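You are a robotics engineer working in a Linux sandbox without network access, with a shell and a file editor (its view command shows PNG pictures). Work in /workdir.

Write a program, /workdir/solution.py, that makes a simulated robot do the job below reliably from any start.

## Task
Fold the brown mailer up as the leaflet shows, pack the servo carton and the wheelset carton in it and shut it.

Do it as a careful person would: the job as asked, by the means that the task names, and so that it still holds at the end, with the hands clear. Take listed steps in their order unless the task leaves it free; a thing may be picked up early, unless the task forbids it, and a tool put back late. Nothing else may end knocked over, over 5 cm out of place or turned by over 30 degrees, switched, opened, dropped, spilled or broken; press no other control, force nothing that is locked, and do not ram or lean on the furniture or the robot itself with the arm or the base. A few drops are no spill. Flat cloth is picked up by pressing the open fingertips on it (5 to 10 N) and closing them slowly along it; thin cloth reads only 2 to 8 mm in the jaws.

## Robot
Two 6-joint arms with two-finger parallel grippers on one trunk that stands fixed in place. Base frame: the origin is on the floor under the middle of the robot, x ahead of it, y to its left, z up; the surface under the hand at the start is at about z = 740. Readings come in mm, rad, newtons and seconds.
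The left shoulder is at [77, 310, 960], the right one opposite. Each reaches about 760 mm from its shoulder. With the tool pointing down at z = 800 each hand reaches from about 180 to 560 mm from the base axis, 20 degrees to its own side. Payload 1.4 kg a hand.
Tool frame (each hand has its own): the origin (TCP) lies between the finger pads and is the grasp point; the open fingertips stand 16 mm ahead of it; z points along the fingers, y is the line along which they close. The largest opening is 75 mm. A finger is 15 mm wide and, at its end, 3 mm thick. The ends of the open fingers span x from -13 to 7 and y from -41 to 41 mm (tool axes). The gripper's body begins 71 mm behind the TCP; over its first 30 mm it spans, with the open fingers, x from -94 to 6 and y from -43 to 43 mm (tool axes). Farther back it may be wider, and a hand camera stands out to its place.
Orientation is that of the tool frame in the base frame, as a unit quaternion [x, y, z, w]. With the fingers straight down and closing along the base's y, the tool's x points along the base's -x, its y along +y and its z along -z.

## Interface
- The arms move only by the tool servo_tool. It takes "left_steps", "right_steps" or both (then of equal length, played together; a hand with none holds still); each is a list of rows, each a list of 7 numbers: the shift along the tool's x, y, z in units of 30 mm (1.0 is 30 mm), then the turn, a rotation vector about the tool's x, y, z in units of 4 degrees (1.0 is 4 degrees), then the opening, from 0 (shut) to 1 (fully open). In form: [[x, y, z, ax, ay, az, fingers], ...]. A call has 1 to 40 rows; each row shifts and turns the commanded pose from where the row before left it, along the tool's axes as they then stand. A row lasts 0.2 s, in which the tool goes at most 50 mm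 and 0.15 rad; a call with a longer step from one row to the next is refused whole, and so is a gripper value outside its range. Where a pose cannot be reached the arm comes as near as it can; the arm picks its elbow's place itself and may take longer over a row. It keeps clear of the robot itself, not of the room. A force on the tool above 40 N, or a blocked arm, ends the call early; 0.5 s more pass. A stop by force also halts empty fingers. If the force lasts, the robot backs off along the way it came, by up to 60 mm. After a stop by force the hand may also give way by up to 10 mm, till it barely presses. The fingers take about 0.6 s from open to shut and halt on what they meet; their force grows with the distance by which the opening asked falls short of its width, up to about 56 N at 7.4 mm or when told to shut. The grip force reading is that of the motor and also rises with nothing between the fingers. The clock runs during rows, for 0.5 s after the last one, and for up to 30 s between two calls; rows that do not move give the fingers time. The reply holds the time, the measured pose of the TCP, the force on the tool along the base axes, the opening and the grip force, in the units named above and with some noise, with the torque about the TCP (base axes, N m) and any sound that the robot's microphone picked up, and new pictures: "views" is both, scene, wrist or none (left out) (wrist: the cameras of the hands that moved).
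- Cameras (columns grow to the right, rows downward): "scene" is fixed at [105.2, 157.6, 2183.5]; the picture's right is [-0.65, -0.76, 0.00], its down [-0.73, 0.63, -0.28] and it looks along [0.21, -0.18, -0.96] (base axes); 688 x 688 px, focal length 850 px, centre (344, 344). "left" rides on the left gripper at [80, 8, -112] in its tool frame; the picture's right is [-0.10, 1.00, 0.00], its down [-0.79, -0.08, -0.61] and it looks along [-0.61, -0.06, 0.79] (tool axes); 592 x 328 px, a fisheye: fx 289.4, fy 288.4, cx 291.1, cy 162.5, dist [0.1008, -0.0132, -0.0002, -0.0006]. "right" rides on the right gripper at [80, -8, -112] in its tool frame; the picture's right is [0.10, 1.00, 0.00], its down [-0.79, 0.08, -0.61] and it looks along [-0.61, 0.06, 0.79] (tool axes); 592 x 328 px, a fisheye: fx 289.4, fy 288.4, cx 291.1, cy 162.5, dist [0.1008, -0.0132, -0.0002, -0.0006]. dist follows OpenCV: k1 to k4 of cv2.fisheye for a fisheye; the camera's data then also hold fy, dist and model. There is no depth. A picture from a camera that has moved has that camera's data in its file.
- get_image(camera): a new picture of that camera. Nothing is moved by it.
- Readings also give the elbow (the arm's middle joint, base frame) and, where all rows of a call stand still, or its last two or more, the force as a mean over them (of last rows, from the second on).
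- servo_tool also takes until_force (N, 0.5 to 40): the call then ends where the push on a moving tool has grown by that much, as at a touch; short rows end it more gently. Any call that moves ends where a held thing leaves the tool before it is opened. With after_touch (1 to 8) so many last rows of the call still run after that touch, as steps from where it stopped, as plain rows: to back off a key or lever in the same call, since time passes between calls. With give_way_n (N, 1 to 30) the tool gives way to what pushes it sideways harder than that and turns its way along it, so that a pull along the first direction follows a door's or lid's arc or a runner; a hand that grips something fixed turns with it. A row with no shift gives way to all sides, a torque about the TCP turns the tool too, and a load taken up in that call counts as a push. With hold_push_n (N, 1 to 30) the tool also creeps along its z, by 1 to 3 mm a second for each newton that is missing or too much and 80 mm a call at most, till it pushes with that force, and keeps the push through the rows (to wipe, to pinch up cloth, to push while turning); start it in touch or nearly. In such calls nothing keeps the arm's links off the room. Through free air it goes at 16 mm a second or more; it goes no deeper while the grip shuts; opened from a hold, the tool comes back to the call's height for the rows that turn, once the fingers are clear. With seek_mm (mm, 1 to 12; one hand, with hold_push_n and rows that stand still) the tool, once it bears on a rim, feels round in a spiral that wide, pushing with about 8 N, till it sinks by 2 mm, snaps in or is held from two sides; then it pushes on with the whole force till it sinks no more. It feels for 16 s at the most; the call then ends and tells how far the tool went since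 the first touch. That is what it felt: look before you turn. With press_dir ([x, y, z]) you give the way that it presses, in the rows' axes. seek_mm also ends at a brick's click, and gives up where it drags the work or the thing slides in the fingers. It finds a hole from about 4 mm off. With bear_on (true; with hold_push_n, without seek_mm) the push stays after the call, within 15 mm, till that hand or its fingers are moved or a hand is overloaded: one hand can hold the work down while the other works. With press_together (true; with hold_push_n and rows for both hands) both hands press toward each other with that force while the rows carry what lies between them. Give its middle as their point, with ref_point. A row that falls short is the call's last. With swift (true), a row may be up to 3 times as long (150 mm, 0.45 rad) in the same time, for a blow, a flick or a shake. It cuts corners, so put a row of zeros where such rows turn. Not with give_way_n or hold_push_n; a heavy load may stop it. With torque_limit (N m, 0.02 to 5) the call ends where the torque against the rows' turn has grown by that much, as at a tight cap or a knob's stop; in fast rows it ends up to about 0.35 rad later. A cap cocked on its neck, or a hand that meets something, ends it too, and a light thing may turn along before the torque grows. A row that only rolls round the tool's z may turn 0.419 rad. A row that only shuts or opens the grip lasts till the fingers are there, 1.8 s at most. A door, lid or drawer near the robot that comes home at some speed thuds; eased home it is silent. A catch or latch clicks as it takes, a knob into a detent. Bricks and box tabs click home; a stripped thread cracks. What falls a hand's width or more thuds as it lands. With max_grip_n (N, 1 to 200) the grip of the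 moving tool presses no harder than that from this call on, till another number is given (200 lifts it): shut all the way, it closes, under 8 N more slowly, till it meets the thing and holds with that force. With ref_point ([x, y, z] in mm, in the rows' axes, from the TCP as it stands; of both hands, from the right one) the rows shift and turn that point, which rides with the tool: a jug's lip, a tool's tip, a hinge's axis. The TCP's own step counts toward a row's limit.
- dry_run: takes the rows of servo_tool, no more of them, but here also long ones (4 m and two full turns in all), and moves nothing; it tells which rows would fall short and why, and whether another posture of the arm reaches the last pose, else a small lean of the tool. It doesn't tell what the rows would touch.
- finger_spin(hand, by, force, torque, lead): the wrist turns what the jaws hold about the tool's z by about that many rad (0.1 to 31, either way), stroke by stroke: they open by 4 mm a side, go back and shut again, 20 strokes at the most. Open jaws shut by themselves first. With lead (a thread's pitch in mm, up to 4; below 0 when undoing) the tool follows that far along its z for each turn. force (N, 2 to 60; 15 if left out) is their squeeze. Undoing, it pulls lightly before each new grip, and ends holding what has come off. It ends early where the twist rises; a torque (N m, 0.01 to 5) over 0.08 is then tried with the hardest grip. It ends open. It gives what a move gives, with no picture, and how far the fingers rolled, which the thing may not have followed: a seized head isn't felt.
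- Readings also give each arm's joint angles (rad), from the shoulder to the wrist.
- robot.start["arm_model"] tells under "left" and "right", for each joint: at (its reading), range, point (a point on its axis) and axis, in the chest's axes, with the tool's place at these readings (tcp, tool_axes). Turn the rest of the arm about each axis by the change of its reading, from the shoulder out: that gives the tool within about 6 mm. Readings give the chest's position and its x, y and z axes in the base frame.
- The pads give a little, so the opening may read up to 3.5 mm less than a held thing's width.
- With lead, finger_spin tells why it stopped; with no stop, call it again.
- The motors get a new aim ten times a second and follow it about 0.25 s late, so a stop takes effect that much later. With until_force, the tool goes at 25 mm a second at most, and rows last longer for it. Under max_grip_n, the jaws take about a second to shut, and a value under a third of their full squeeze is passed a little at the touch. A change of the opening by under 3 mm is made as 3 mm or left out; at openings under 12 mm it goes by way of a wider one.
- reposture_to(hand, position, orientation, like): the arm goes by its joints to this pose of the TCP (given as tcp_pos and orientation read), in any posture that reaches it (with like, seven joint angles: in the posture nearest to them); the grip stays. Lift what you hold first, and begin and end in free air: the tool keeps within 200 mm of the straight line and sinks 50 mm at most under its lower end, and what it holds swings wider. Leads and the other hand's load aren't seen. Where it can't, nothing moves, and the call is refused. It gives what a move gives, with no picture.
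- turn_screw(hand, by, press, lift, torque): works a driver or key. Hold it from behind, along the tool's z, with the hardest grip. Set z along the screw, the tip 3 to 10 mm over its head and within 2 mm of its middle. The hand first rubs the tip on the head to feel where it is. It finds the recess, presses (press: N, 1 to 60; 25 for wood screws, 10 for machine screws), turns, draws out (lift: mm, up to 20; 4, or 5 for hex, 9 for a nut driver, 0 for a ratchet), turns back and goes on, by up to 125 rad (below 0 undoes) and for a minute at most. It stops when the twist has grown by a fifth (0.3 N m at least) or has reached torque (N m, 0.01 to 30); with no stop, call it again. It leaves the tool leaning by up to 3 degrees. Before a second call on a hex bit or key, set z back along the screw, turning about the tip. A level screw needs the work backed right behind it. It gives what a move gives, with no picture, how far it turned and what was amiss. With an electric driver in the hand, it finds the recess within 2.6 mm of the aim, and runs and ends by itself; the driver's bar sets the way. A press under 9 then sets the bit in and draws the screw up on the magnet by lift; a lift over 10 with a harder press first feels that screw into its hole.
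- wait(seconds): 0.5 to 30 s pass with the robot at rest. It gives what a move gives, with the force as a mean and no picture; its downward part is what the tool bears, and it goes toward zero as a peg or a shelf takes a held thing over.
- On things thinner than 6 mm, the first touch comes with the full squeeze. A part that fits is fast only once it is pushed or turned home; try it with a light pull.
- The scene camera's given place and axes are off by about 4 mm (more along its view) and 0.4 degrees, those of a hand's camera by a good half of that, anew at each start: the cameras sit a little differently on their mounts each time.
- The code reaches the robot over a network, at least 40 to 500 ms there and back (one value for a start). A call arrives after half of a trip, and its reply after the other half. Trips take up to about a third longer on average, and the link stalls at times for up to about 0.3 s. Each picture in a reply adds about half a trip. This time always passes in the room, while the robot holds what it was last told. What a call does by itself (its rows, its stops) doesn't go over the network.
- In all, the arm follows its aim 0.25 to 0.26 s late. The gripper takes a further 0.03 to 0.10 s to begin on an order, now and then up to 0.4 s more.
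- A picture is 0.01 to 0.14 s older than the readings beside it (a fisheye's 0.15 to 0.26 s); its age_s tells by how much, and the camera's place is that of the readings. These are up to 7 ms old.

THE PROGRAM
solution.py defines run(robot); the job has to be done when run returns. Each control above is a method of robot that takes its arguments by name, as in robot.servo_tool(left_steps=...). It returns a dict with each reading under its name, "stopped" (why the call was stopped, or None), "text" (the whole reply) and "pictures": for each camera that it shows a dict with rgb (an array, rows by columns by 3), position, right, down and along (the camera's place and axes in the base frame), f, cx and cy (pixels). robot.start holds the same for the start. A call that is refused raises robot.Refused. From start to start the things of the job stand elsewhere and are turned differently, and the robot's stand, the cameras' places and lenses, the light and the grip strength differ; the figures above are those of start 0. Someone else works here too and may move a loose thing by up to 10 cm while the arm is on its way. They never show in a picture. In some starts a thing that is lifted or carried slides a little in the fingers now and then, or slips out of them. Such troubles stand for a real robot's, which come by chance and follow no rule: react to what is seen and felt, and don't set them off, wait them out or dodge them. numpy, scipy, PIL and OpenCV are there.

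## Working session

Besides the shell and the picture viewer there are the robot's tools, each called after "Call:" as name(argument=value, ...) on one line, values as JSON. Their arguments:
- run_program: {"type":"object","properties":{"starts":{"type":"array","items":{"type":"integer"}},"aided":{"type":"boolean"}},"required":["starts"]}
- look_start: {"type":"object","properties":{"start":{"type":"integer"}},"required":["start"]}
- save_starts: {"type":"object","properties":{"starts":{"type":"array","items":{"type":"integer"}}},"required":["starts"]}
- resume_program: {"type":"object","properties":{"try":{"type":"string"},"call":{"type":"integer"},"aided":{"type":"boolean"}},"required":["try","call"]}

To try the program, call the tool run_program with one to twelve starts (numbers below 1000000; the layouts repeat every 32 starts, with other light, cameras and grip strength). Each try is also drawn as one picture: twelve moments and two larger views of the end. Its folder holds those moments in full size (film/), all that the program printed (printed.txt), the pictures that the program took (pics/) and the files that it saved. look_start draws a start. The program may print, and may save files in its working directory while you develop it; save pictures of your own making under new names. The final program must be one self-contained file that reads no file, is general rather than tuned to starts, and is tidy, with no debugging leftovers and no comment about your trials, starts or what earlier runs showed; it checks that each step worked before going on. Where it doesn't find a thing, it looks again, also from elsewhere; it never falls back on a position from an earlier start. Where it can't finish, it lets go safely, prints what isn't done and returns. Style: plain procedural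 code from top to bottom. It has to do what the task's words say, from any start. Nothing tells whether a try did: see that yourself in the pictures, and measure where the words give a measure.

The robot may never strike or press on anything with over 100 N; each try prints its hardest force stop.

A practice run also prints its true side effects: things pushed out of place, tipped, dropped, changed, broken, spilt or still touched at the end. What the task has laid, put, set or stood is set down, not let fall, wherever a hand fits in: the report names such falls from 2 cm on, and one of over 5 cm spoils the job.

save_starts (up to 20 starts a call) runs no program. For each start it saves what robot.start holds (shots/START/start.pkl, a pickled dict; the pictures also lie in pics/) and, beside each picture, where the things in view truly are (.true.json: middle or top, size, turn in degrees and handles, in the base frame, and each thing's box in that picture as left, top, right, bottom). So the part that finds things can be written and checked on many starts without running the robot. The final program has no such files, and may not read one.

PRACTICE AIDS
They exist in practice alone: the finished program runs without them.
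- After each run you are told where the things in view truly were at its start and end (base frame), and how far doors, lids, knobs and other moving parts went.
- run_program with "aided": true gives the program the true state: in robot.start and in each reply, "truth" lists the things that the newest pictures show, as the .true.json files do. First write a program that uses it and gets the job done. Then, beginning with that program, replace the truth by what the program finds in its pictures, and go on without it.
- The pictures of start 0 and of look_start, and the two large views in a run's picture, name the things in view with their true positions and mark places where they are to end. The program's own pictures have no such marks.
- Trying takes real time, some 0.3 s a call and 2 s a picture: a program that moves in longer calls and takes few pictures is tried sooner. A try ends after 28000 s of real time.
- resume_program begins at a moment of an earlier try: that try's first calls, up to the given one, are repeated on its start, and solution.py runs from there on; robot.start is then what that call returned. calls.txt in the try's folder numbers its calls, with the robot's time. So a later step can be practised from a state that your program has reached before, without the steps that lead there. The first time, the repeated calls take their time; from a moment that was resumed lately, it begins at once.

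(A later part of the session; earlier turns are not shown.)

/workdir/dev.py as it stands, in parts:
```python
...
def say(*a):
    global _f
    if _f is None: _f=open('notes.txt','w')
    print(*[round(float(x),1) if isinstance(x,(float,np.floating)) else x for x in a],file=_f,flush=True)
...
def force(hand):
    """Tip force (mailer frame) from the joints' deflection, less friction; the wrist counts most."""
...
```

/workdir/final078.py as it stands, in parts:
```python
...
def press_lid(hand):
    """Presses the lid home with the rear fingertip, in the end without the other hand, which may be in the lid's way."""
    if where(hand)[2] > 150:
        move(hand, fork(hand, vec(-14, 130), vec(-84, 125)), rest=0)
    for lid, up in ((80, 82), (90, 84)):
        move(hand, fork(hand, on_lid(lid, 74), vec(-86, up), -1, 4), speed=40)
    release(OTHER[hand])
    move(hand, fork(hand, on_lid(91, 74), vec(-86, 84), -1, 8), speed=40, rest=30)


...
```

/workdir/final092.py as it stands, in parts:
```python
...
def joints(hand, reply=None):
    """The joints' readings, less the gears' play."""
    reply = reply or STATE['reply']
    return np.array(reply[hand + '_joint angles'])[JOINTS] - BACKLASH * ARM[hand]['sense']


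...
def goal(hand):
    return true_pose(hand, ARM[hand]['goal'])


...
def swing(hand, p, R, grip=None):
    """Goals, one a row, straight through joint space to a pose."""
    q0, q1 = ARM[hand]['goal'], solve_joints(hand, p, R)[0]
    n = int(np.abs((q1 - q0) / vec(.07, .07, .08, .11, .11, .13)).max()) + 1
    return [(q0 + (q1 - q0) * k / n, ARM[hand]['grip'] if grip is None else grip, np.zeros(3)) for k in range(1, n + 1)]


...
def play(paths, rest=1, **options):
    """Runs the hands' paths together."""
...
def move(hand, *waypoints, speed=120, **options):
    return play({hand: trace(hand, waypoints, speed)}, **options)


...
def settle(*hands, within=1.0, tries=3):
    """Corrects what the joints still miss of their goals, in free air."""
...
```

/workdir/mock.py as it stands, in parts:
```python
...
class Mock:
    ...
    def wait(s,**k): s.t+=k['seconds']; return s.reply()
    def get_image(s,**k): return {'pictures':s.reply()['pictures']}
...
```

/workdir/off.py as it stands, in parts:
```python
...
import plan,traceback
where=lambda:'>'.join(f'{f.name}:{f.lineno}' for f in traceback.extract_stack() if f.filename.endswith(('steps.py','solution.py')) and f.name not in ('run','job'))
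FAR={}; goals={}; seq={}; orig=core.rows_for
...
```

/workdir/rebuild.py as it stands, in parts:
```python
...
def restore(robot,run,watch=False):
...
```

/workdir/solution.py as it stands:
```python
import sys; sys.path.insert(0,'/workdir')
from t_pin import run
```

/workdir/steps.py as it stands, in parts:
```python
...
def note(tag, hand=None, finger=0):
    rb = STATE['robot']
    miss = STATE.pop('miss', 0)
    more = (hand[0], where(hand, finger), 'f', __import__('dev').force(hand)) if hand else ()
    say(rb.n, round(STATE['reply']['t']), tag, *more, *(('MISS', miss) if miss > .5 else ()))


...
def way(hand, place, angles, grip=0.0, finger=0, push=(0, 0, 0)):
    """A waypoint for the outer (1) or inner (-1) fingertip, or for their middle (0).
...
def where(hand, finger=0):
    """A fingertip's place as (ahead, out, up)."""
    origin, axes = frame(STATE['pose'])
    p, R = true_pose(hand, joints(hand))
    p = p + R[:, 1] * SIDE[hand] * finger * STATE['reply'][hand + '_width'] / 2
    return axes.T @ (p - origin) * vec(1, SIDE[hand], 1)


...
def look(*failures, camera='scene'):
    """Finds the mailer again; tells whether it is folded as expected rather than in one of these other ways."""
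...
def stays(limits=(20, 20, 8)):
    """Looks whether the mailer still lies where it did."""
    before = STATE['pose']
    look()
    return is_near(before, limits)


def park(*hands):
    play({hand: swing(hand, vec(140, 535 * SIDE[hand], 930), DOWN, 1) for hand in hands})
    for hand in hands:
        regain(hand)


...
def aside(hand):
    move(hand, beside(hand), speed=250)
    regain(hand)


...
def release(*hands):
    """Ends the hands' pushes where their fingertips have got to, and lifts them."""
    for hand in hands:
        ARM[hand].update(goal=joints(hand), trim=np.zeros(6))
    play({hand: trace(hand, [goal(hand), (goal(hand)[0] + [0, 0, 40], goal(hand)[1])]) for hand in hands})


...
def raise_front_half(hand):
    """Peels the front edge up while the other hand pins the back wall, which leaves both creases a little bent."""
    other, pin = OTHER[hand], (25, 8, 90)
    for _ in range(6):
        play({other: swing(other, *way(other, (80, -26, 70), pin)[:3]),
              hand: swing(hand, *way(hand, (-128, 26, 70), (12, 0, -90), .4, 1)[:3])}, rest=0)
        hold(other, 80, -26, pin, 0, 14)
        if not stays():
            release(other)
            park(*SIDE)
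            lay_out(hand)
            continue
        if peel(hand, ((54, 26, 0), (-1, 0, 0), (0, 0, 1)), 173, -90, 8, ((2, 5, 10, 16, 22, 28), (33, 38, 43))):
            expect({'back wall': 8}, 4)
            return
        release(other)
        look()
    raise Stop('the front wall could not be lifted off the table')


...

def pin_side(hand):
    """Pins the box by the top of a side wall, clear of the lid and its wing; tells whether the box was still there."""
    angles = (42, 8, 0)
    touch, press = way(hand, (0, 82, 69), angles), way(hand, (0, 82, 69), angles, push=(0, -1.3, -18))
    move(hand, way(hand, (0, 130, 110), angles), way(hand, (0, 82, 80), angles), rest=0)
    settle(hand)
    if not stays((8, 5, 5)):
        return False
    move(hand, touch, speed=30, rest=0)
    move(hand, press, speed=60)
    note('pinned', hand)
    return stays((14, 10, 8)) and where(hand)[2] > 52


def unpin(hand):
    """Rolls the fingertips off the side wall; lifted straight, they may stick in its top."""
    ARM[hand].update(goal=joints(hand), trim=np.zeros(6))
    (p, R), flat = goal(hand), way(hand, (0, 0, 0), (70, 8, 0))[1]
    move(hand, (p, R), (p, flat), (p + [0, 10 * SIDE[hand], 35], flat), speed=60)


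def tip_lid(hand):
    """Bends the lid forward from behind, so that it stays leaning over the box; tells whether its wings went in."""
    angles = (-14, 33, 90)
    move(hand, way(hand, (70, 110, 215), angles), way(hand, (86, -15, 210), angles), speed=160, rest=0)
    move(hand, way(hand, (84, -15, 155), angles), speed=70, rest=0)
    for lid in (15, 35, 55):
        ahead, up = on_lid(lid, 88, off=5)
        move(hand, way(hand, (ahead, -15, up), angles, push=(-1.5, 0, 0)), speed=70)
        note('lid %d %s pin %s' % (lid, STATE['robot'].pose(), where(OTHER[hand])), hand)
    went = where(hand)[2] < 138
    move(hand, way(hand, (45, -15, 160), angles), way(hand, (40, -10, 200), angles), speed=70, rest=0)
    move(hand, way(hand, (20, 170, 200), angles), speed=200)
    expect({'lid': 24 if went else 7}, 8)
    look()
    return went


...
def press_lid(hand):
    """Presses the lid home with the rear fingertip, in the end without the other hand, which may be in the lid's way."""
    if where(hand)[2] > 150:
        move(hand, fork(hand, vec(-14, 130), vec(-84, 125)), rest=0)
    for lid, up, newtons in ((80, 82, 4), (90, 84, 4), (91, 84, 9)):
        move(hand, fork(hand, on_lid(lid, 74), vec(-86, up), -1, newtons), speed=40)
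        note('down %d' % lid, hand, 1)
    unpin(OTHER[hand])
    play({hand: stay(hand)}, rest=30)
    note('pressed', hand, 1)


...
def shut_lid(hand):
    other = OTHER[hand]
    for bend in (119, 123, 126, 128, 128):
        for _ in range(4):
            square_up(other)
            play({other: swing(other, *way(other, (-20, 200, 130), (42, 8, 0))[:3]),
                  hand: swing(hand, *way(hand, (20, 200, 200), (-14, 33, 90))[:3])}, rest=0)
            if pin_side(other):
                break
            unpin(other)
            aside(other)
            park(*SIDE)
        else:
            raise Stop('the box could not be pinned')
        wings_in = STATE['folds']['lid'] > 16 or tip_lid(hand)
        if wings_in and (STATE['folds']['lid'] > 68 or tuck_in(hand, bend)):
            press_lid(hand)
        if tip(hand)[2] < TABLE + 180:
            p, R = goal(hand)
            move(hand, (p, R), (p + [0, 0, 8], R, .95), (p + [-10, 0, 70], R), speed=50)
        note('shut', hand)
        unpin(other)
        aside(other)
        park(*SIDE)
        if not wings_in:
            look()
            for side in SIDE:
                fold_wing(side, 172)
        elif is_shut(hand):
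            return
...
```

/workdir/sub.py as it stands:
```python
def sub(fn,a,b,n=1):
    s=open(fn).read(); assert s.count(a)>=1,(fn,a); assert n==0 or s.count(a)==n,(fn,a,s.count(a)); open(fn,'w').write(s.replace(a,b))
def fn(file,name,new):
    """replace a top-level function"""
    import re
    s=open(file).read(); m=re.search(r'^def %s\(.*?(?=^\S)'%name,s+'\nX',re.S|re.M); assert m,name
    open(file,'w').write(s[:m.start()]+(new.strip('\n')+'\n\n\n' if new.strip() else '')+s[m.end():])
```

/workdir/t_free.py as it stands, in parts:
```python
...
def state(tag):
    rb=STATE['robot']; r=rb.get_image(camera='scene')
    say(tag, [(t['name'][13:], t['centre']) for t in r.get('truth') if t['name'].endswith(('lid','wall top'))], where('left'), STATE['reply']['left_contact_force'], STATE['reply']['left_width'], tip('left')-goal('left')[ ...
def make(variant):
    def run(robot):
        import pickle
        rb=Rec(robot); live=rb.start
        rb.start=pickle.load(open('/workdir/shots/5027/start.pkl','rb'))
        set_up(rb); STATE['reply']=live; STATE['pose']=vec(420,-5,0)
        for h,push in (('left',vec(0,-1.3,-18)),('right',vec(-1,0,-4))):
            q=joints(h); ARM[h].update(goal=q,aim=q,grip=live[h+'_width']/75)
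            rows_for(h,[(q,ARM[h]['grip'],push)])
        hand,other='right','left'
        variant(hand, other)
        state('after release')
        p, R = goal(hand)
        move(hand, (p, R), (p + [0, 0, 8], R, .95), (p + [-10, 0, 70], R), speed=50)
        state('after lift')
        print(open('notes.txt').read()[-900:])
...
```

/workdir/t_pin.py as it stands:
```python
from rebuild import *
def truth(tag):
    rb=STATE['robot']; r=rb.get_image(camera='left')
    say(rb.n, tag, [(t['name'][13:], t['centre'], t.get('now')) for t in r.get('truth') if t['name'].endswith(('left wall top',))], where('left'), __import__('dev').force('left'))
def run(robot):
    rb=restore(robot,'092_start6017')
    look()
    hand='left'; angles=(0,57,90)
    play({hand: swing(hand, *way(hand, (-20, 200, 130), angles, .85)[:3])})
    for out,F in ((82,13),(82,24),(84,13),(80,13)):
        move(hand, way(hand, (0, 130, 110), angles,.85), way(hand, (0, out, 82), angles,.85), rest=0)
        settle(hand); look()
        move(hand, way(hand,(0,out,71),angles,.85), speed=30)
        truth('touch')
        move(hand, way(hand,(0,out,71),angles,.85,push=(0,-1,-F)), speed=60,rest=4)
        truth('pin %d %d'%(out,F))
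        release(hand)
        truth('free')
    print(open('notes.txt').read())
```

View /workdir/v/a.png

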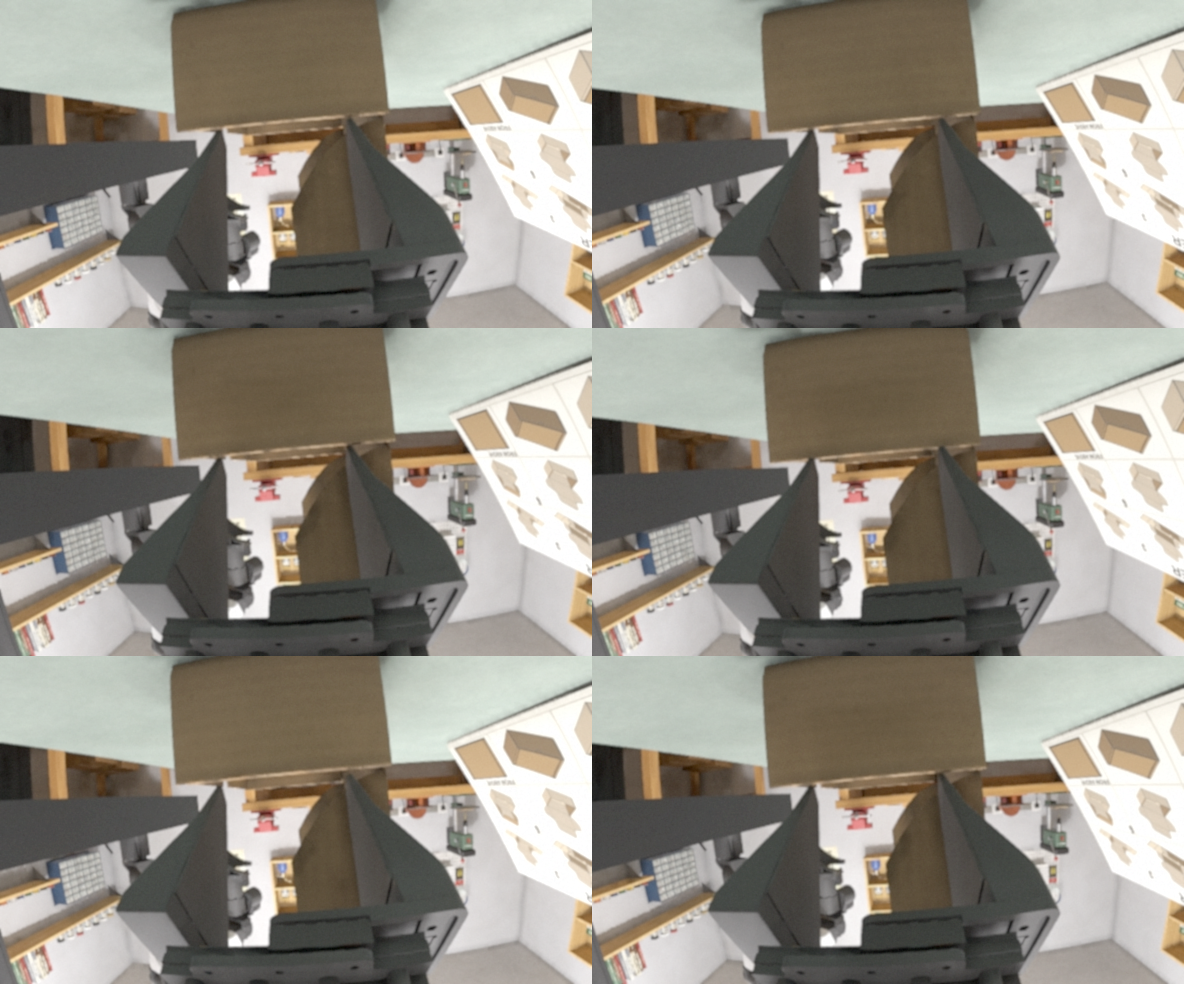

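```bash
cd /workdir && sed -e "s#shots/5027#shots/6017#; s/vec(-1,0,-4))):/vec(-1,0,-9))):/; s/r=rb.get_image(camera='scene')/r=rb.get_image(camera='left')/; s/        variant(hand, other)/        state('before'); variant(hand, other)/" t_free.py > t_free2.py && echo "import sys; sys.path.insert(0,'/workdir')
import t_free2 as t_free
run=t_free.make(t_free.O)" > solution.py
```

```text
(no output)
```

Call:
resume_program(try="092_start6017", call=521, aided=true)

```text
start 6017: the program ran to its end; ended at 936 s after 5 calls; force stops 0; side effects: none; picture: runs/095_start6017/film.png
truly, at the start (base frame, mm): brown mailer middle [382.0, -14.0, 741.0], turned -117.0 degrees; servo carton middle [351.0, 222.0, 750.0], turned -100.0 degrees; brown mailer inside top [385.0, -16.0, 743.0], turned -117.0 degrees; wheelset carton middle [403.0, -405.0, 749.0], turned 73.0 degrees; brown mailer front wall middle [305.0, 25.0, 741.0], turned to 0.0 degrees (shut 90.0, open 0.0); brown mailer left front ear middle [356.0, 121.0, 741.0], turned to -0.0 degrees (shut 90.0, open 0.0); brown mailer right front ear middle [256.0, -72.0, 741.0], turned to -0.0 degrees (shut 90.0, open 0.0); brown mailer left outer wall middle [437.0, 93.0, 741.0], turned to -0.0 degrees (shut 90.0, open 0.0); brown mailer right inner wall middle [293.0, -185.0, 741.0], turned to 0.0 degrees (shut 90.0, open 0.0); brown mailer right wall top middle [310.0, -154.0, 741.0], turned to 0.0 degrees (shut 90.0, open 0.0); brown mailer right outer wall middle [326.0, -122.0, 741.0], turned to -0.0 degrees (shut 90.0, open 0.0); brown mailer left wall top middle [454.0, 125.0, 741.0], turned to 0.0 degrees (shut 90.0, open 0.0); brown mailer right back ear middle [407.0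, -150.0, 741.0], turned to 0.0 degrees (shut 90.0, open 0.0); brown mailer back wall middle [459.0, -54.0, 741.0], turned to -0.0 degrees (shut 90.0, open 0.0); brown mailer left inner wall middle [470.0, 156.0, 741.0], turned to 0.0 degrees (shut 90.0, open 0.0); brown mailer left back ear middle [507.0, 43.0, 741.0], turned to 0.0 degrees (shut 90.0, open 0.0)
truly, at the end (base frame, mm): brown mailer left wall top middle [430.0, 89.0, 807.0], turned to 90.2 degrees (shut 90.0, open 0.0); brown mailer left lid wing middle [431.0, 80.0, 780.0], turned to 92.6 degrees (shut 90.0, open 0.0); brown mailer left outer wall middle [430.0, 92.0, 774.0], turned to 89.6 degrees (shut 90.0, open 0.0); brown mailer left inner wall middle [430.0, 85.0, 775.0], turned to 89.2 degrees (shut 90.0, open 0.0); brown mailer lid middle [430.0, 4.0, 804.0], turned to 91.5 degrees (shut 90.0, open 0.0); brown mailer front wall middle [375.0, 4.0, 774.0], turned to 89.3 degrees (shut 90.0, open 0.0); brown mailer tuck flap middle [378.0, 4.0, 773.0], turned to 88.1 degrees (shut 90.0, open 0.0); brown mailer right wall top middle [429.0, -81.0, 807.0], turned to 87.9 degrees (shut 90.0, open 0.0); brown mailer back wall middle [483.0, 3.0, 774.0], turned to 91.0 degrees (shut 90.0, open 0.0); brown mailer right lid wing middle [430.0, -70.0, 780.0], turned to 97.6 degrees (shut 90.0, open 0.0); brown mailer right front ear middle [398.0, -81.0, 773.0], turned to 89.5 degrees (shut 90.0, open 0.0); brown mailer right inner wall middle [429.0, -78.0, 775.0], turned to 91.4 degrees (shut 90.0, open 0.0); brown mailer right outer wall middle [429.0, -85.0, 774.0], turned to 89.6 degrees (shut 90.0, open 0.0); mailer leaflet middle [786.0, -78.0, 873.0], turned -87.0 degrees; orange t-shirt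 middle [720.0, 395.0, 779.0], its own corners (two of the hem, then the upper outer ends) [[715.0, 315.0, 746.0], [698.0, 391.0, 745.0], [819.0, 411.0, 745.0], [647.0, 335.0, 747.0]], the middle of its top edge [774.0, 487.0, 746.0], 17% lying open; wash tub middle [730.0, 387.0, 782.0], turned -91.0 degrees
truly, parts that move: brown mailer front wall turns from 90 (shut) to 0 (open) degrees: 0 at the start, 0 to 90.5 on the way, 89.3 at the end; brown mailer left front ear turns from 90 (shut) to 0 (open) degrees: -0 at the start, -0 to -0 on the way, -0 at the end; brown mailer right front ear turns from 90 (shut) to 0 (open) degrees: -0 at the start, -0 to 89.5 on the way, 89.5 at the end; brown mailer left outer wall turns from 90 (shut) to 0 (open) degrees: -0 at the start, -0 to 90.4 on the way, 89.6 at the end; brown mailer right inner wall turns from 90 (shut) to 0 (open) degrees: 0 at the start, 0 to 91.4 on the way, 91.4 at the end; brown mailer right wall top turns from 90 (shut) to 0 (open) degrees: 0 at the start, 0 to 88 on the way, 87.9 at the end; brown mailer right outer wall turns from 90 (shut) to 0 (open) degrees: -0 at the start, -0 to 89.6 on the way, 89.6 at the end; brown mailer left wall top turns from 90 (shut) to 0 (open) degrees: 0 at the start, 0 to 91.2 on the way, 90.2 at the end
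before [('left wall top', [430.0, 88.0, 806.0]), ('lid', [429.0, 4.0, 804.0]), ('right wall top', [428.0, -81.0, 807.0])] [11.2 90.4 65.1] [0.7, 2.1, 19.3] 0.0 [0. 0. 0.]
after release [('left wall top', [430.0, 89.0, 807.0]), ('lid', [429.0, 4.0, 804.0]), ('right wall top', [428.0, -81.0, 807.0])] [ 10.6  90.1 104.1] [0.2, 0.6, -1.6] 0.0 [-0.6 -0.2 -1. ]
after lift [('left wall top', [430.0, 89.0, 807.0]), ('lid', [430.0, 4.0, 804.0]), ('right wall top', [429.0, -81.0, 807.0])] [  9.8  90.3 104.4] [-0.3, -0.2, -1.9] 0.0 [-1.4 -0.1 -0.7]
```

```bash
cd /workdir && python3 - <<'E'
from sub import *
import re
f='steps.py'
s=open(f).read()
s=re.sub(r'def unpin\(hand\):.*?\n\n\n','',s,count=1,flags=re.S)
s=s.replace('unpin(OTHER[hand])','release(OTHER[hand])').replace('unpin(other)','release(other)').replace('(91, 84, 9))','(91, 84, 12))')
open(f,'w').write(s)
open('steps_oldpin.py','w').write(s)
fn(f,'pin_side','''def on_wall_top(hand, out, up, push=(0, 0, 0)):
    """A waypoint from the side, with the fingertips spread along the side wall; together they would dig into its top."""
    return way(hand, (-3, out, up), (0, 57, 90), .85, 0, push)


def pin_side(hand):
    """Pins the box by the top of a side wall, clear of the lid and its wing; tells whether the box was still there."""
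    move(hand, on_wall_top(hand, 130, 110), on_wall_top(hand, 83, 82), rest=0)
    settle(hand)
    if not stays((8, 5, 5)):
        return False
    move(hand, on_wall_top(hand, OUT, 71), speed=30, rest=0)
    move(hand, on_wall_top(hand, OUT, 71, (0, -1, -16)), speed=60)
    note('pinned', hand)
    return stays((14, 10, 8)) and where(hand)[2] > 55
''')
sub(f,"*way(other, (-20, 200, 130), (42, 8, 0))[:3]","*on_wall_top(other, 200, 130)[:3]")
sub(f,"def on_wall_top","OUT = 82\n\n\ndef on_wall_top")
E
cat > t_pin.py <<'E'
from rebuild import *
def truth(tag):
    rb=STATE['robot']; r=rb.get_image(camera='left')
    say(rb.n, tag, [(t['name'][13:], t['centre'], t.get('now')) for t in r.get('truth') if t['name'].endswith(('left wall top',))], where('left'), __import__('dev').force('left'))
def run(robot):
    rb=restore(robot,'092_start6017')
    look()
    hand='left'; angles=(0,57,90)
    play({hand: swing(hand, *way(hand, (-20, 200, 130), angles, .85)[:3])})
    for out,F,roll in ((80,24,1),(83,24,1),(86,16,0),(88,16,0)):
        move(hand, way(hand, (0, 130, 110), angles,.85), way(hand, (-3, out, 82), angles,.85), rest=0)
        settle(hand); look()
        move(hand, way(hand,(-3,out,71),angles,.85), speed=30)
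        move(hand, way(hand,(-3,out,71),angles,.85,push=(0,-1,-F)), speed=60,rest=4)
        STATE['reply']=rb.wait(seconds=20)
        truth('pin %d %d'%(out,F))
        if roll:
            ARM[hand].update(goal=joints(hand), trim=np.zeros(6)); p,R=goal(hand)
            move(hand,(p,R),(p,rx(-12)@R),speed=60)
        release(hand)
        truth('free')
    park(hand)
    shut_lid('right')
    print('\n'.join(l.split('|')[0][:150] for l in open('notes.txt').read().split('\n')))
E
echo "import sys; sys.path.insert(0,'/workdir')
from t_pin import run" > solution.py
```

```text
(no output)
```

Call:
resume_program(try="092_start6017", call=489, aided=true)

```text
start 6017: the program ran to its end; ended at 1113 s after 95 calls; force stops 0; side effects: none; picture: runs/096_start6017/film.png
truly, at the start (base frame, mm): brown mailer middle [382.0, -14.0, 741.0], turned -117.0 degrees; servo carton middle [351.0, 222.0, 750.0], turned -100.0 degrees; brown mailer inside top [385.0, -16.0, 743.0], turned -117.0 degrees; wheelset carton middle [403.0, -405.0, 749.0], turned 73.0 degrees; brown mailer front wall middle [305.0, 25.0, 741.0], turned to 0.0 degrees (shut 90.0, open 0.0); brown mailer left front ear middle [356.0, 121.0, 741.0], turned to -0.0 degrees (shut 90.0, open 0.0); brown mailer right front ear middle [256.0, -72.0, 741.0], turned to -0.0 degrees (shut 90.0, open 0.0); brown mailer left outer wall middle [437.0, 93.0, 741.0], turned to -0.0 degrees (shut 90.0, open 0.0); brown mailer right inner wall middle [293.0, -185.0, 741.0], turned to 0.0 degrees (shut 90.0, open 0.0); brown mailer right wall top middle [310.0, -154.0, 741.0], turned to 0.0 degrees (shut 90.0, open 0.0); brown mailer right outer wall middle [326.0, -122.0,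 741.0], turned to -0.0 degrees (shut 90.0, open 0.0); brown mailer left wall top middle [454.0, 125.0, 741.0], turned to 0.0 degrees (shut 90.0, open 0.0); brown mailer right back ear middle [407.0, -150.0, 741.0], turned to 0.0 degrees (shut 90.0, open 0.0); brown mailer back wall middle [459.0, -54.0, 741.0], turned to -0.0 degrees (shut 90.0, open 0.0); brown mailer left inner wall middle [470.0, 156.0, 741.0], turned to 0.0 degrees (shut 90.0, open 0.0); brown mailer left back ear middle [507.0, 43.0, 741.0], turned to 0.0 degrees (shut 90.0, open 0.0)
truly, at the end (base frame, mm): brown mailer middle [428.0, 3.0, 741.0], turned -92.0 degrees
truly, parts that move: brown mailer front wall turns from 90 (shut) to 0 (open) degrees: 0 at the start, 0 to 90.5 on the way, 89.3 at the end; brown mailer left front ear turns from 90 (shut) to 0 (open) degrees: -0 at the start, -0 to -0 on the way, -0 at the end; brown mailer right front ear turns from 90 (shut) to 0 (open) degrees: -0 at the start, -0 to 89.5 on the way, 89.5 at the end; brown mailer left outer wall turns from 90 (shut) to 0 (open) degrees: -0 at the start, -0 to 90.4 on the way, 89.6 at the end; brown mailer right inner wall turns from 90 (shut) to 0 (open) degrees: 0 at the start, 0 to 91.5 on the way, 91.5 at the end; brown mailer right wall top turns from 90 (shut) to 0 (open) degrees: 0 at the start, 0 to 88 on the way, 87.9 at the end; brown mailer right outer wall turns from 90 (shut) to 0 (open) degrees: -0 at the start, -0 to 89.6 on the way, 89.6 at the end; brown mailer left wall top turns from 90 (shut) to 0 (open) degrees: 0 at the start, 0 to 93.2 on the way, 92.6 at the end
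[-35.9 120.7  11.3] [-0.6  0.5  0.5]
50 free [('left wall top', [430.0, 88.0, 806.0], 92.7)] [-31.6 122.3  52.6] [-0.6  0.2  1.7]
52 look [421.    0.4  -2.3] err [-7.  -2.6 -0.3] cost -21057 wrong 0 [] l=-1 
58 look [421.    0.6  -2.6] err [-7.  -2.4 -0.6] cost -20769 wrong 0 [] l=-1 
60 1041 pinned l [-6.2 84.4 65.5] f [ -0.8  -0.6 -15.3]
61 look [421.    0.2  -2.4] err [-7.  -2.8 -0.4] cost -20569 wrong 0 [] l=-1 
64 1047 lid 15 [428.   3.  -2.] pin [-5.6 84.9 65.2] r [ 35.8 -11.4 149.2] f [-2.2  0.3  1.1]
65 1048 lid 35 [428.   3.  -2.] pin [-5.7 84.8 65.3] r [ 15.8 -11.3 141.8] f [-2.6 -0.5 -0.2]
66 1050 lid 55 [428.   3.  -2.] pin [-5.7 84.8 65.3] r [-11.6 -13.  122.7] f [-1.9 -0.5 -0.4]
69 look [419.6   0.2  -2.2] err [-8.4 -2.8 -0.2] cost -20026 wrong 0 [] l=26 
71 1057 astride r [-21.5  -4.7 173.8] f [-0.   0.1  0.5]
72 1059 fork 26 85 w 59/58 short [0.2 0.1 5.8] lead [0.  0.  1.7] [428.   3.  -2.] r [-26.3  -4.9 143.5] f [ 0.9  0.6 -0.2]
73 1061 fork 35 100 w 49/48 short [5.2 7.9 6.7] lead [1.6 0.  3.7] [428.   3.  -2.] r [-37.    2.9 123. ] f [ 1.6 -0.6 -1.7]
74 1063 fork 44 107 w 44/44 short [3.8 9.  2.9] lead [4.3 0.  5.8] [428.   3.  -2.] r [-40.4   4.  110.7] f [ 2.4 -0.9 -2.6]
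75 1064 fork 45 114 w 40/40 short [4.6 9.5 2.5] lead [7.5 0.  7.5] [428.   3.  -2.] r [-38.4   4.6 107.7] f [ 2.8 -0.9 -2.4]
76 1065 fork 48 119 w 38/38 short [ 3.5 10.4  2.6] lead [10.   0.   9.3] [428.   3.  -2.] r [-36.5   5.6 102.1] f [ 3.4 -0.8 -1.9]
77 1066 fork 56 119 w 38/38 short [ 0.2 11.3  2.4] lead [10.1  0.  11. ] [428.   3.  -2.] r [-37.7   6.5  89.8] f [ 3.5 -0.7 -0.9]
78 1068 fork 64 113 w 38/39 short [-3.4 10.5 -2.7] lead [7.8 0.  9.2] [428.   3.  -2.] r [-39.5   5.5  85.1] f [ 3.  -1.  -1.8]
79 1069 fork 71 103 w 38/39 short [-1.5  7.9 -1.7] lead [6.7 0.  8. ] [428.   3.  -2.] r [-47.2   2.9  80.8] f [ 1.6 -1.  -5.1]
80 1070 fork 77 92 w 38/38 short [-0.4  6.7  1.4] lead [6.5 0.  8.9] [428.   3.  -2.] r [-51.7   1.7  76.5] f [-1.5  0.7 -0.5]
81 1072 down 80 r [-13.2  -0.3  78.7] f [-2.4 -0.1 -1.3]
82 1074 down 90 r [-16.5   0.1  65.3] f [-1.7 -0.1 -0.3]
83 1075 down 91 r [-16.4   1.   63.3] f [-1.6 -0.2 -8.3]
85 1084 pressed r [-17.2   0.7  63.1] f [-1.5 -0.2 -8.5]
86 1088 shut r [-62.2  -1.5 142.7] f [-0.2 -0.6 -0.6]
90 look [420.2   0.2  -2.5] err [-7.8 -2.8 -0.5] cost -23827 wrong 0 [66, 87]  
92 look [419.   -2.   -1.9] err [-9.  -5.   0.1] cost -38220 wrong 0 [26, 127]  
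94 1108 gap [11.0, 10.8, 11.0, 11.2] r [ -0.6 129.   94.8] f [0.  0.4 1.3]
```

```bash
cd /workdir && head -22 runs/096*/notes.txt | cut -c1-150
```

```text
regain left True [0. 0. 0.]
regained [ 0.3 -0.1  0. ]
regain right True [0. 0. 0.]
regained [ 0.2  0.1 -0. ]
3 look [420.4   1.5  -2.1] err [-6.6 -2.5 -0.1] cost -20992 wrong 0 [] l=-1 | 
9 look [420.4   1.5  -2.2] err [-6.6 -2.5 -0.2] cost -20481 wrong 0 [] l=-1 | BW=89.4 FW=90.5 LIW=91.1 LLW=92.7 LOW=89.6 LWT=88.2 RIW=91.4 RLW=97.8 RO
13 pin 80 24 [('left wall top', [430.0, 88.0, 807.0], 89.4)] [-7.6 81.9 62.8] [ -0.7  -0.5 -23.5]
16 free [('left wall top', [430.0, 89.0, 806.0], 92.8)] [ -6.6  78.8 113.2] [-0.2 -0.4 -0.5]
21 look [421.    1.4  -2.2] err [-6.  -2.6 -0.2] cost -20692 wrong 0 [] l=-1 | BW=89.4 FW=90.5 LIW=86.5 LLW=92.7 LOW=89.6 LWT=92.8 RIW=91.4 RLW=97.7 R
25 pin 83 24 [('left wall top', [430.0, 87.0, 806.0], 92.8)] [-9.4 85.  63.2] [ -0.6  -0.1 -22.5]
28 free [('left wall top', [430.0, 88.0, 806.0], 92.7)] [ -6.7  85.6 113.8] [ 0.3 -0.9 -0.8]
33 look [421.    0.9  -2.5] err [-7.  -2.1 -0.5] cost -20993 wrong 0 [] l=-1 | BW=89.5 FW=90.5 LIW=86.6 LLW=92.6 LOW=89.6 LWT=92.7 RIW=91.4 RLW=97.7 R
37 pin 86 16 [('left wall top', [430.0, 87.0, 806.0], 92.7)] [-5.9 86.3 64.6] [ -0.4  -0.5 -15.2]
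39 free [('left wall top', [430.0, 88.0, 806.0], 92.7)] [ -3.4  84.5 106.3] [-0.8  0.7 -0.1]
44 look [421.    0.9  -2.5] err [-7.  -2.1 -0.5] cost -21001 wrong 0 [] l=-1 | BW=89.5 FW=90.5 LIW=86.7 LLW=92.6 LOW=89.6 LWT=92.7 RFE=89.5 RIW=91.4 R
48 pin 88 16 [('left wall top', [430.0, 88.0, 806.0], 92.7)] [-35.9 120.7  11.3] [-0.6  0.5  0.5]
50 free [('left wall top', [430.0, 88.0, 806.0], 92.7)] [-31.6 122.3  52.6] [-0.6  0.2  1.7]
52 look [421.    0.4  -2.3] err [-7.  -2.6 -0.3] cost -21057 wrong 0 [] l=-1 | 
58 look [421.    0.6  -2.6] err [-7.  -2.4 -0.6] cost -20769 wrong 0 [] l=-1 | BW=89.5 FW=90.5 LIW=86.7 LLW=92.6 LOW=89.6 LWT=92.7 RIW=91.4 RLW=97.7 R
60 1041 pinned l [-6.2 84.4 65.5] f [ -0.8  -0.6 -15.3]
61 look [421.    0.2  -2.4] err [-7.  -2.8 -0.4] cost -20569 wrong 0 [] l=-1 | BW=89.5 FW=90.5 LIW=86.7 LLW=92.6 LOW=90.4 LWT=92.7 RIW=91.4 RLW=97.7 R
64 1047 lid 15 [428.   3.  -2.] pin [-5.6 84.9 65.2] r [ 35.8 -11.4 149.2] f [-2.2  0.3  1.1]
```

```bash
cd /workdir && sed -i 's/on_wall_top(hand, 83, 82)/on_wall_top(hand, OUT, 82)/' steps.py && cat > t_pin.py <<'E'
from rebuild import *
def run(robot):
    rb=restore(robot,'092_start6017')
    steps.OUT=76.5
    shut_lid('right')
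    print('\n'.join(l.split('|')[0][:130] for l in open('notes.txt').read().split('\n') if 'fork' not in l))
E
```

```text
(no output)
```

Call:
resume_program(try="092_start6017", call=489, aided=true)

```text
start 6017: the program ran to its end; ended at 1040 s after 85 calls; force stops 0; side effects: none; picture: runs/097_start6017/film.png
truly, at the start (base frame, mm): brown mailer middle [382.0, -14.0, 741.0], turned -117.0 degrees; servo carton middle [351.0, 222.0, 750.0], turned -100.0 degrees; brown mailer inside top [385.0, -16.0, 743.0], turned -117.0 degrees; wheelset carton middle [403.0, -405.0, 749.0], turned 73.0 degrees; brown mailer front wall middle [305.0, 25.0, 741.0], turned to 0.0 degrees (shut 90.0, open 0.0); brown mailer left front ear middle [356.0, 121.0, 741.0], turned to -0.0 degrees (shut 90.0, open 0.0); brown mailer right front ear middle [256.0, -72.0, 741.0], turned to -0.0 degrees (shut 90.0, open 0.0); brown mailer left outer wall middle [437.0, 93.0, 741.0], turned to -0.0 degrees (shut 90.0, open 0.0); brown mailer right inner wall middle [293.0, -185.0, 741.0], turned to 0.0 degrees (shut 90.0, open 0.0); brown mailer right wall top middle [310.0, -154.0, 741.0], turned to 0.0 degrees (shut 90.0, open 0.0); brown mailer right outer wall middle [326.0, -122.0, 741.0], turned to -0.0 degrees (shut 90.0, open 0.0); brown mailer left wall top middle [454.0, 125.0, 741.0], turned to 0.0 degrees (shut 90.0, open 0.0); brown mailer right back ear middle [407.0, -150.0, 741.0], turned to 0.0 degrees (shut 90.0, open 0.0); brown mailer back wall middle [459.0, -54.0, 741.0], turned to -0.0 degrees (shut 90.0, open 0.0); brown mailer left inner wall middle [470.0, 156.0, 741.0], turned to 0.0 degrees (shut 90.0, open 0.0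); brown mailer left back ear middle [507.0, 43.0, 741.0], turned to 0.0 degrees (shut 90.0, open 0.0)
truly, at the end (base frame, mm): brown mailer middle [450.0, -36.0, 741.0], turned -95.0 degrees; servo carton middle [447.0, -6.0, 753.0], turned -5.0 degrees; brown mailer inside top [454.0, -36.0, 743.0], turned -95.0 degrees; wheelset carton middle [440.0, -56.0, 752.0], turned -7.0 degrees
truly, parts that move: brown mailer front wall turns from 90 (shut) to 0 (open) degrees: 0 at the start, 0 to 90.5 on the way, 89.3 at the end; brown mailer left front ear turns from 90 (shut) to 0 (open) degrees: -0 at the start, -0 to -0 on the way, -0 at the end; brown mailer right front ear turns from 90 (shut) to 0 (open) degrees: -0 at the start, -0 to -0 on the way, -0 at the end; brown mailer left outer wall turns from 90 (shut) to 0 (open) degrees: -0 at the start, -0 to 90.4 on the way, 89.6 at the end; brown mailer right inner wall turns from 90 (shut) to 0 (open) degrees: 0 at the start, 0 to 91.5 on the way, 91.5 at the end; brown mailer right wall top turns from 90 (shut) to 0 (open) degrees: 0 at the start, 0 to 88 on the way, 87.9 at the end; brown mailer right outer wall turns from 90 (shut) to 0 (open) degrees: -0 at the start, -0 to 89.6 on the way, 89.6 at the end; brown mailer left wall top turns from 90 (shut) to 0 (open) degrees: 0 at the start, 0 to 95.2 on the way, 93.5 at the end
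regain left True [0. 0. 0.]
regained [ 0.3 -0.1  0. ]
regain right True [0. 0. 0.]
regained [ 0.2  0.1 -0. ]
3 look [420.4   1.5  -2.1] err [-6.6 -2.5 -0.1] cost -20992 wrong 0 [] l=-1 
9 look [420.9  -0.9  -2.5] err [-7.1 -2.9 -0.5] cost -20373 wrong 0 [] l=-1 
11 899 pinned l [-5.1 76.9 66.2] f [ -0.2  -0.8 -14.9]
12 look [420.9  -1.4  -2.7] err [-7.1 -2.4 -0.7] cost -20025 wrong 0 [] l=-1 
15 904 lid 15 [428.   1.  -2.] pin [-4.6 77.2 66.7] r [ 38.9 -12.8 149. ] f [-1.3 -0.8 -0.6]
16 905 lid 35 [428.   1.  -2.] pin [-4.9 77.3 66.6] r [ 17.3 -12.8 141.9] f [-2.3 -0.8 -0.6]
17 907 lid 55 [428.   1.  -2.] pin [-4.9 77.3 66.6] r [  5.3 -12.9 134.7] f [-3.1 -1.7 -2.7]
20 look [419.5  -1.4  -2.7] err [-8.5 -2.4 -0.7] cost -18098 wrong 0 [] l=19 
23 915 astride r [ -8.5  -4.6 183.2] f [-0.8  1.   2.9]
!! stopped 27 stopped in row 3 (right hand): the held thing left the tool; the commanded pose is now the measured one
34 934 shut r [-52.9  -1.7 140.7] f [-0.1 -0.8 -0.9]
regain left True [-1.6 -0.9 -1. ]
regained [-1.8  0.9 -0.9]
regain right True [ 3.3 -8.1 10.3]
regained [ 1.4 -5.7  7.7]
40 look [438.3 -30.8  -2.2] err [-6.7 -2.8 -0.2] cost -20645 wrong 3 [-3, -109]  
42 look [436.5 -29.2  -1. ] err [-8.5 -1.2  1. ] cost -57258 wrong 4995 [-25319, -25498] l=28 
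44 look [438.3 -31.1  -2.3] err [-6.7 -3.1 -0.3] cost -21246 wrong 0 [] l=27 
50 look [439.  -36.1  -3.5] err [-8.  -3.1 -0.5] cost -20954 wrong 0 [] l=29 
52 976 pinned l [-3.4 77.3 66. ] f [ -0.1  -0.5 -14.5]
53 look [439.8 -38.8  -4.4] err [-7.2 -3.8 -0.4] cost -20515 wrong 0 [] l=30 
57 982 astride r [-29.3  -4.1 168.3] f [0.1 0.  0.5]
!! stopped 62 stopped in row 3 (right hand): the held thing left the tool; the commanded pose is now the measured one
69 999 down 80 r [ 3.6 -5.6 92.2] f [-3.9 -0.4 -3.2]
70 1001 down 90 r [-3.6 -6.1 77.8] f [-2.6 -0.6 -3.5]
71 1003 down 91 r [-3.4 -4.6 73.9] f [ -2.4  -0.6 -10.5]
73 1011 pressed r [-5.8 -4.8 63.6] f [-2.5  0.1 -8.8]
74 1015 shut r [-63.7  -2.5 142.8] f [-0.   0.1  0.7]
regain left True [-3.6  0.1 -3.8]
regained [-2.1  2.3 -3.4]
regain right True [ 1.9 -0.1  1.3]
regained [0.6 0.5 0.5]
80 look [441.6 -38.   -5.1] err [-8.4 -2.  -0.1] cost -23876 wrong 0 [1, 32]  
82 look [440.6 -40.1  -5.1] err [-9.4 -4.1 -0.1] cost -38313 wrong 3 [22, 126]  
84 1036 gap [10.0, 10.2, 10.2, 10.2] r [ -1.8 131.2  95. ] f [ 0.  -0.1  0.2]
```

```bash
cd /workdir && cp steps.py steps_twotip.py && cp steps_oldpin.py steps.py && python3 - <<'E'
from sub import *
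f='steps.py'
sub(f,'''def tip_lid(hand):''','''def unpin(hand):
    """Lifts the fingertips off the side wall; if they stick in its top, sets it down again and rocks them free."""
    p = tip(hand)
    for tilt in (25, 70, 20, 70):
        release(hand)
        note('unpin %s' % (goal(hand)[0] - tip(hand)), hand)
        if goal(hand)[0][2] - tip(hand)[2] < 6:
            return
        move(hand, (p, goal(hand)[1]), (p, way(hand, p, (tilt, 8, 0))[1]), speed=60)
    release(hand)


def tip_lid(hand):''')
sub(f,"    release(OTHER[hand])\n    play({hand: stay","    unpin(OTHER[hand])\n    play({hand: stay")
sub(f,"""                break
            release(other)
            aside(other)""","""                break
            unpin(other)
            aside(other)""")
sub(f,"""        note('shut', hand)
        release(other)""","""        note('shut', hand)
        unpin(other)""")
E
cat >> t_free2.py <<'E'
def H(hand, other):
    move(hand, (*goal(hand), ARM[hand]['grip'], vec(-1,0,-12)))
    ARM[other].update(goal=joints(other), trim=np.zeros(6))
    p, R = goal(other)
    move(other, (p, R), (p, rx(-28)@R), speed=60)
    unpin(other)
E
cat >> t_free.py <<'E'
def H(hand, other):
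    unpin(other)
E
echo "import sys; sys.path.insert(0,'/workdir')
import t_free2 as t_free
run=t_free.make(t_free.H)" > solution.py
```

```text
(no output)
```

Call:
resume_program(try="092_start6017", call=521, aided=true)

```text
start 6017: the program ran to its end; ended at 940 s after 7 calls; force stops 0; side effects: none; picture: runs/098_start6017/film.png
truly, at the start (base frame, mm): brown mailer middle [382.0, -14.0, 741.0], turned -117.0 degrees; servo carton middle [351.0, 222.0, 750.0], turned -100.0 degrees; brown mailer inside top [385.0, -16.0, 743.0], turned -117.0 degrees; wheelset carton middle [403.0, -405.0, 749.0], turned 73.0 degrees; brown mailer front wall middle [305.0, 25.0, 741.0], turned to 0.0 degrees (shut 90.0, open 0.0); brown mailer left front ear middle [356.0, 121.0, 741.0], turned to -0.0 degrees (shut 90.0, open 0.0); brown mailer right front ear middle [256.0, -72.0, 741.0], turned to -0.0 degrees (shut 90.0, open 0.0); brown mailer left outer wall middle [437.0, 93.0, 741.0], turned to -0.0 degrees (shut 90.0, open 0.0); brown mailer right inner wall middle [293.0, -185.0, 741.0], turned to 0.0 degrees (shut 90.0, open 0.0); brown mailer right wall top middle [310.0, -154.0, 741.0], turned to 0.0 degrees (shut 90.0, open 0.0); brown mailer right outer wall middle [326.0, -122.0, 741.0], turned to -0.0 degrees (shut 90.0, open 0.0); brown mailer left wall top middle [454.0, 125.0, 741.0], turned to 0.0 degrees (shut 90.0, open 0.0); brown mailer right back ear middle [407.0, -150.0, 741.0], turned to 0.0 degrees (shut 90.0, open 0.0); brown mailer back wall middle [459.0, -54.0, 741.0], turned to -0.0 degrees (shut 90.0, open 0.0); brown mailer left inner wall middle [470.0, 156.0, 741.0], turned to 0.0 degrees (shut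 90.0, open 0.0); brown mailer left back ear middle [507.0, 43.0, 741.0], turned to 0.0 degrees (shut 90.0, open 0.0)
truly, at the end (base frame, mm): brown mailer middle [429.0, 4.0, 741.0], turned -91.0 degrees; brown mailer left wall top middle [430.0, 89.0, 807.0], turned to 90.2 degrees (shut 90.0, open 0.0); brown mailer left lid wing middle [432.0, 80.0, 780.0], turned to 92.6 degrees (shut 90.0, open 0.0); brown mailer left outer wall middle [430.0, 92.0, 774.0], turned to 89.6 degrees (shut 90.0, open 0.0); brown mailer left inner wall middle [430.0, 85.0, 775.0], turned to 89.2 degrees (shut 90.0, open 0.0); brown mailer lid middle [430.0, 4.0, 804.0], turned to 91.5 degrees (shut 90.0, open 0.0); brown mailer front wall middle [375.0, 4.0, 774.0], turned to 89.3 degrees (shut 90.0, open 0.0); brown mailer tuck flap middle [378.0, 4.0, 773.0], turned to 88.1 degrees (shut 90.0, open 0.0); brown mailer right wall top middle [429.0, -81.0, 807.0], turned to 87.9 degrees (shut 90.0, open 0.0); brown mailer back wall middle [483.0, 3.0, 774.0], turned to 91.0 degrees (shut 90.0, open 0.0); brown mailer right lid wing middle [430.0, -70.0, 780.0], turned to 97.6 degrees (shut 90.0, open 0.0); brown mailer right front ear middle [398.0, -81.0, 773.0], turned to 89.5 degrees (shut 90.0, open 0.0); brown mailer right inner wall middle [429.0, -77.0, 775.0], turned to 91.4 degrees (shut 90.0, open 0.0); brown mailer right outer wall middle [429.0, -85.0, 774.0], turned to 89.6 degrees (shut 90.0, open 0.0); mailer leaflet middle [786.0, -78.0, 873.0], turned -87.0 degrees; orange t-shirt middle [720.0, 395.0, 779.0], its own corners (two of the hem, then the upper outer ends) [[715.0, 315.0, 746.0], [698.0, 391.0, 745.0], [819.0, 411.0, 745.0], [647.0, 335.0, 747.0]],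 the middle of its top edge [774.0, 487.0, 746.0], 17% lying open
truly, parts that move: brown mailer front wall turns from 90 (shut) to 0 (open) degrees: 0 at the start, 0 to 89.3 on the way, 89.3 at the end; brown mailer left front ear turns from 90 (shut) to 0 (open) degrees: -0 at the start, -0 to -0 on the way, -0 at the end; brown mailer right front ear turns from 90 (shut) to 0 (open) degrees: -0 at the start, -0 to 89.5 on the way, 89.5 at the end; brown mailer left outer wall turns from 90 (shut) to 0 (open) degrees: -0 at the start, -0 to 90.4 on the way, 89.6 at the end; brown mailer right inner wall turns from 90 (shut) to 0 (open) degrees: 0 at the start, 0 to 91.4 on the way, 91.4 at the end; brown mailer right wall top turns from 90 (shut) to 0 (open) degrees: 0 at the start, 0 to 87.9 on the way, 87.9 at the end; brown mailer right outer wall turns from 90 (shut) to 0 (open) degrees: -0 at the start, -0 to 89.6 on the way, 89.6 at the end; brown mailer left wall top turns from 90 (shut) to 0 (open) degrees: 0 at the start, 0 to 91.3 on the way, 90.2 at the end
before [('left wall top', [430.0, 88.0, 806.0]), ('lid', [429.0, 4.0, 804.0]), ('right wall top', [428.0, -81.0, 807.0])] [11.2 90.4 65.1] [0.7, 2.1, 19.3] 0.0 [0. 0. 0.]
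4 936 unpin [ 2.7 -0.8  2.4] l [  9.1  91.5 107. ] f [ 0.9 -1.1 -0.1]
after release [('left wall top', [430.0, 89.0, 807.0]), ('lid', [429.0, 4.0, 804.0]), ('right wall top', [428.0, -81.0, 807.0])] [  9.1  91.5 107. ] [0.7, 0.1, -2.2] 0.0 [-2.7  0.8 -2.4]
after lift [('left wall top', [430.0, 89.0, 807.0]), ('lid', [430.0, 4.0, 804.0]), ('right wall top', [429.0, -81.0, 807.0])] [  8.9  91.5 107. ] [0.6, -0.5, -1.1] 0.0 [-2.9  0.8 -2.5]
```

```bash
cd /workdir && cat >> t_free2.py <<'E'
def I(hand, other):
    pass
E
sed -i "s/(('left',vec(0,-1.3,-18))/(('left',vec(0,0,0))/; s/r=rb.get_image(camera='left')/rb.get_image(camera='right'); r=rb.get_image(camera='left')/; s/(t\['name'\]\[13:\], t\['centre'\])/(t['name'][13:], t['centre'], t.get('now'))/" t_free2.py; sed -i 's/t_free.H/t_free.I/' solution.py
```

```text
(no output)
```

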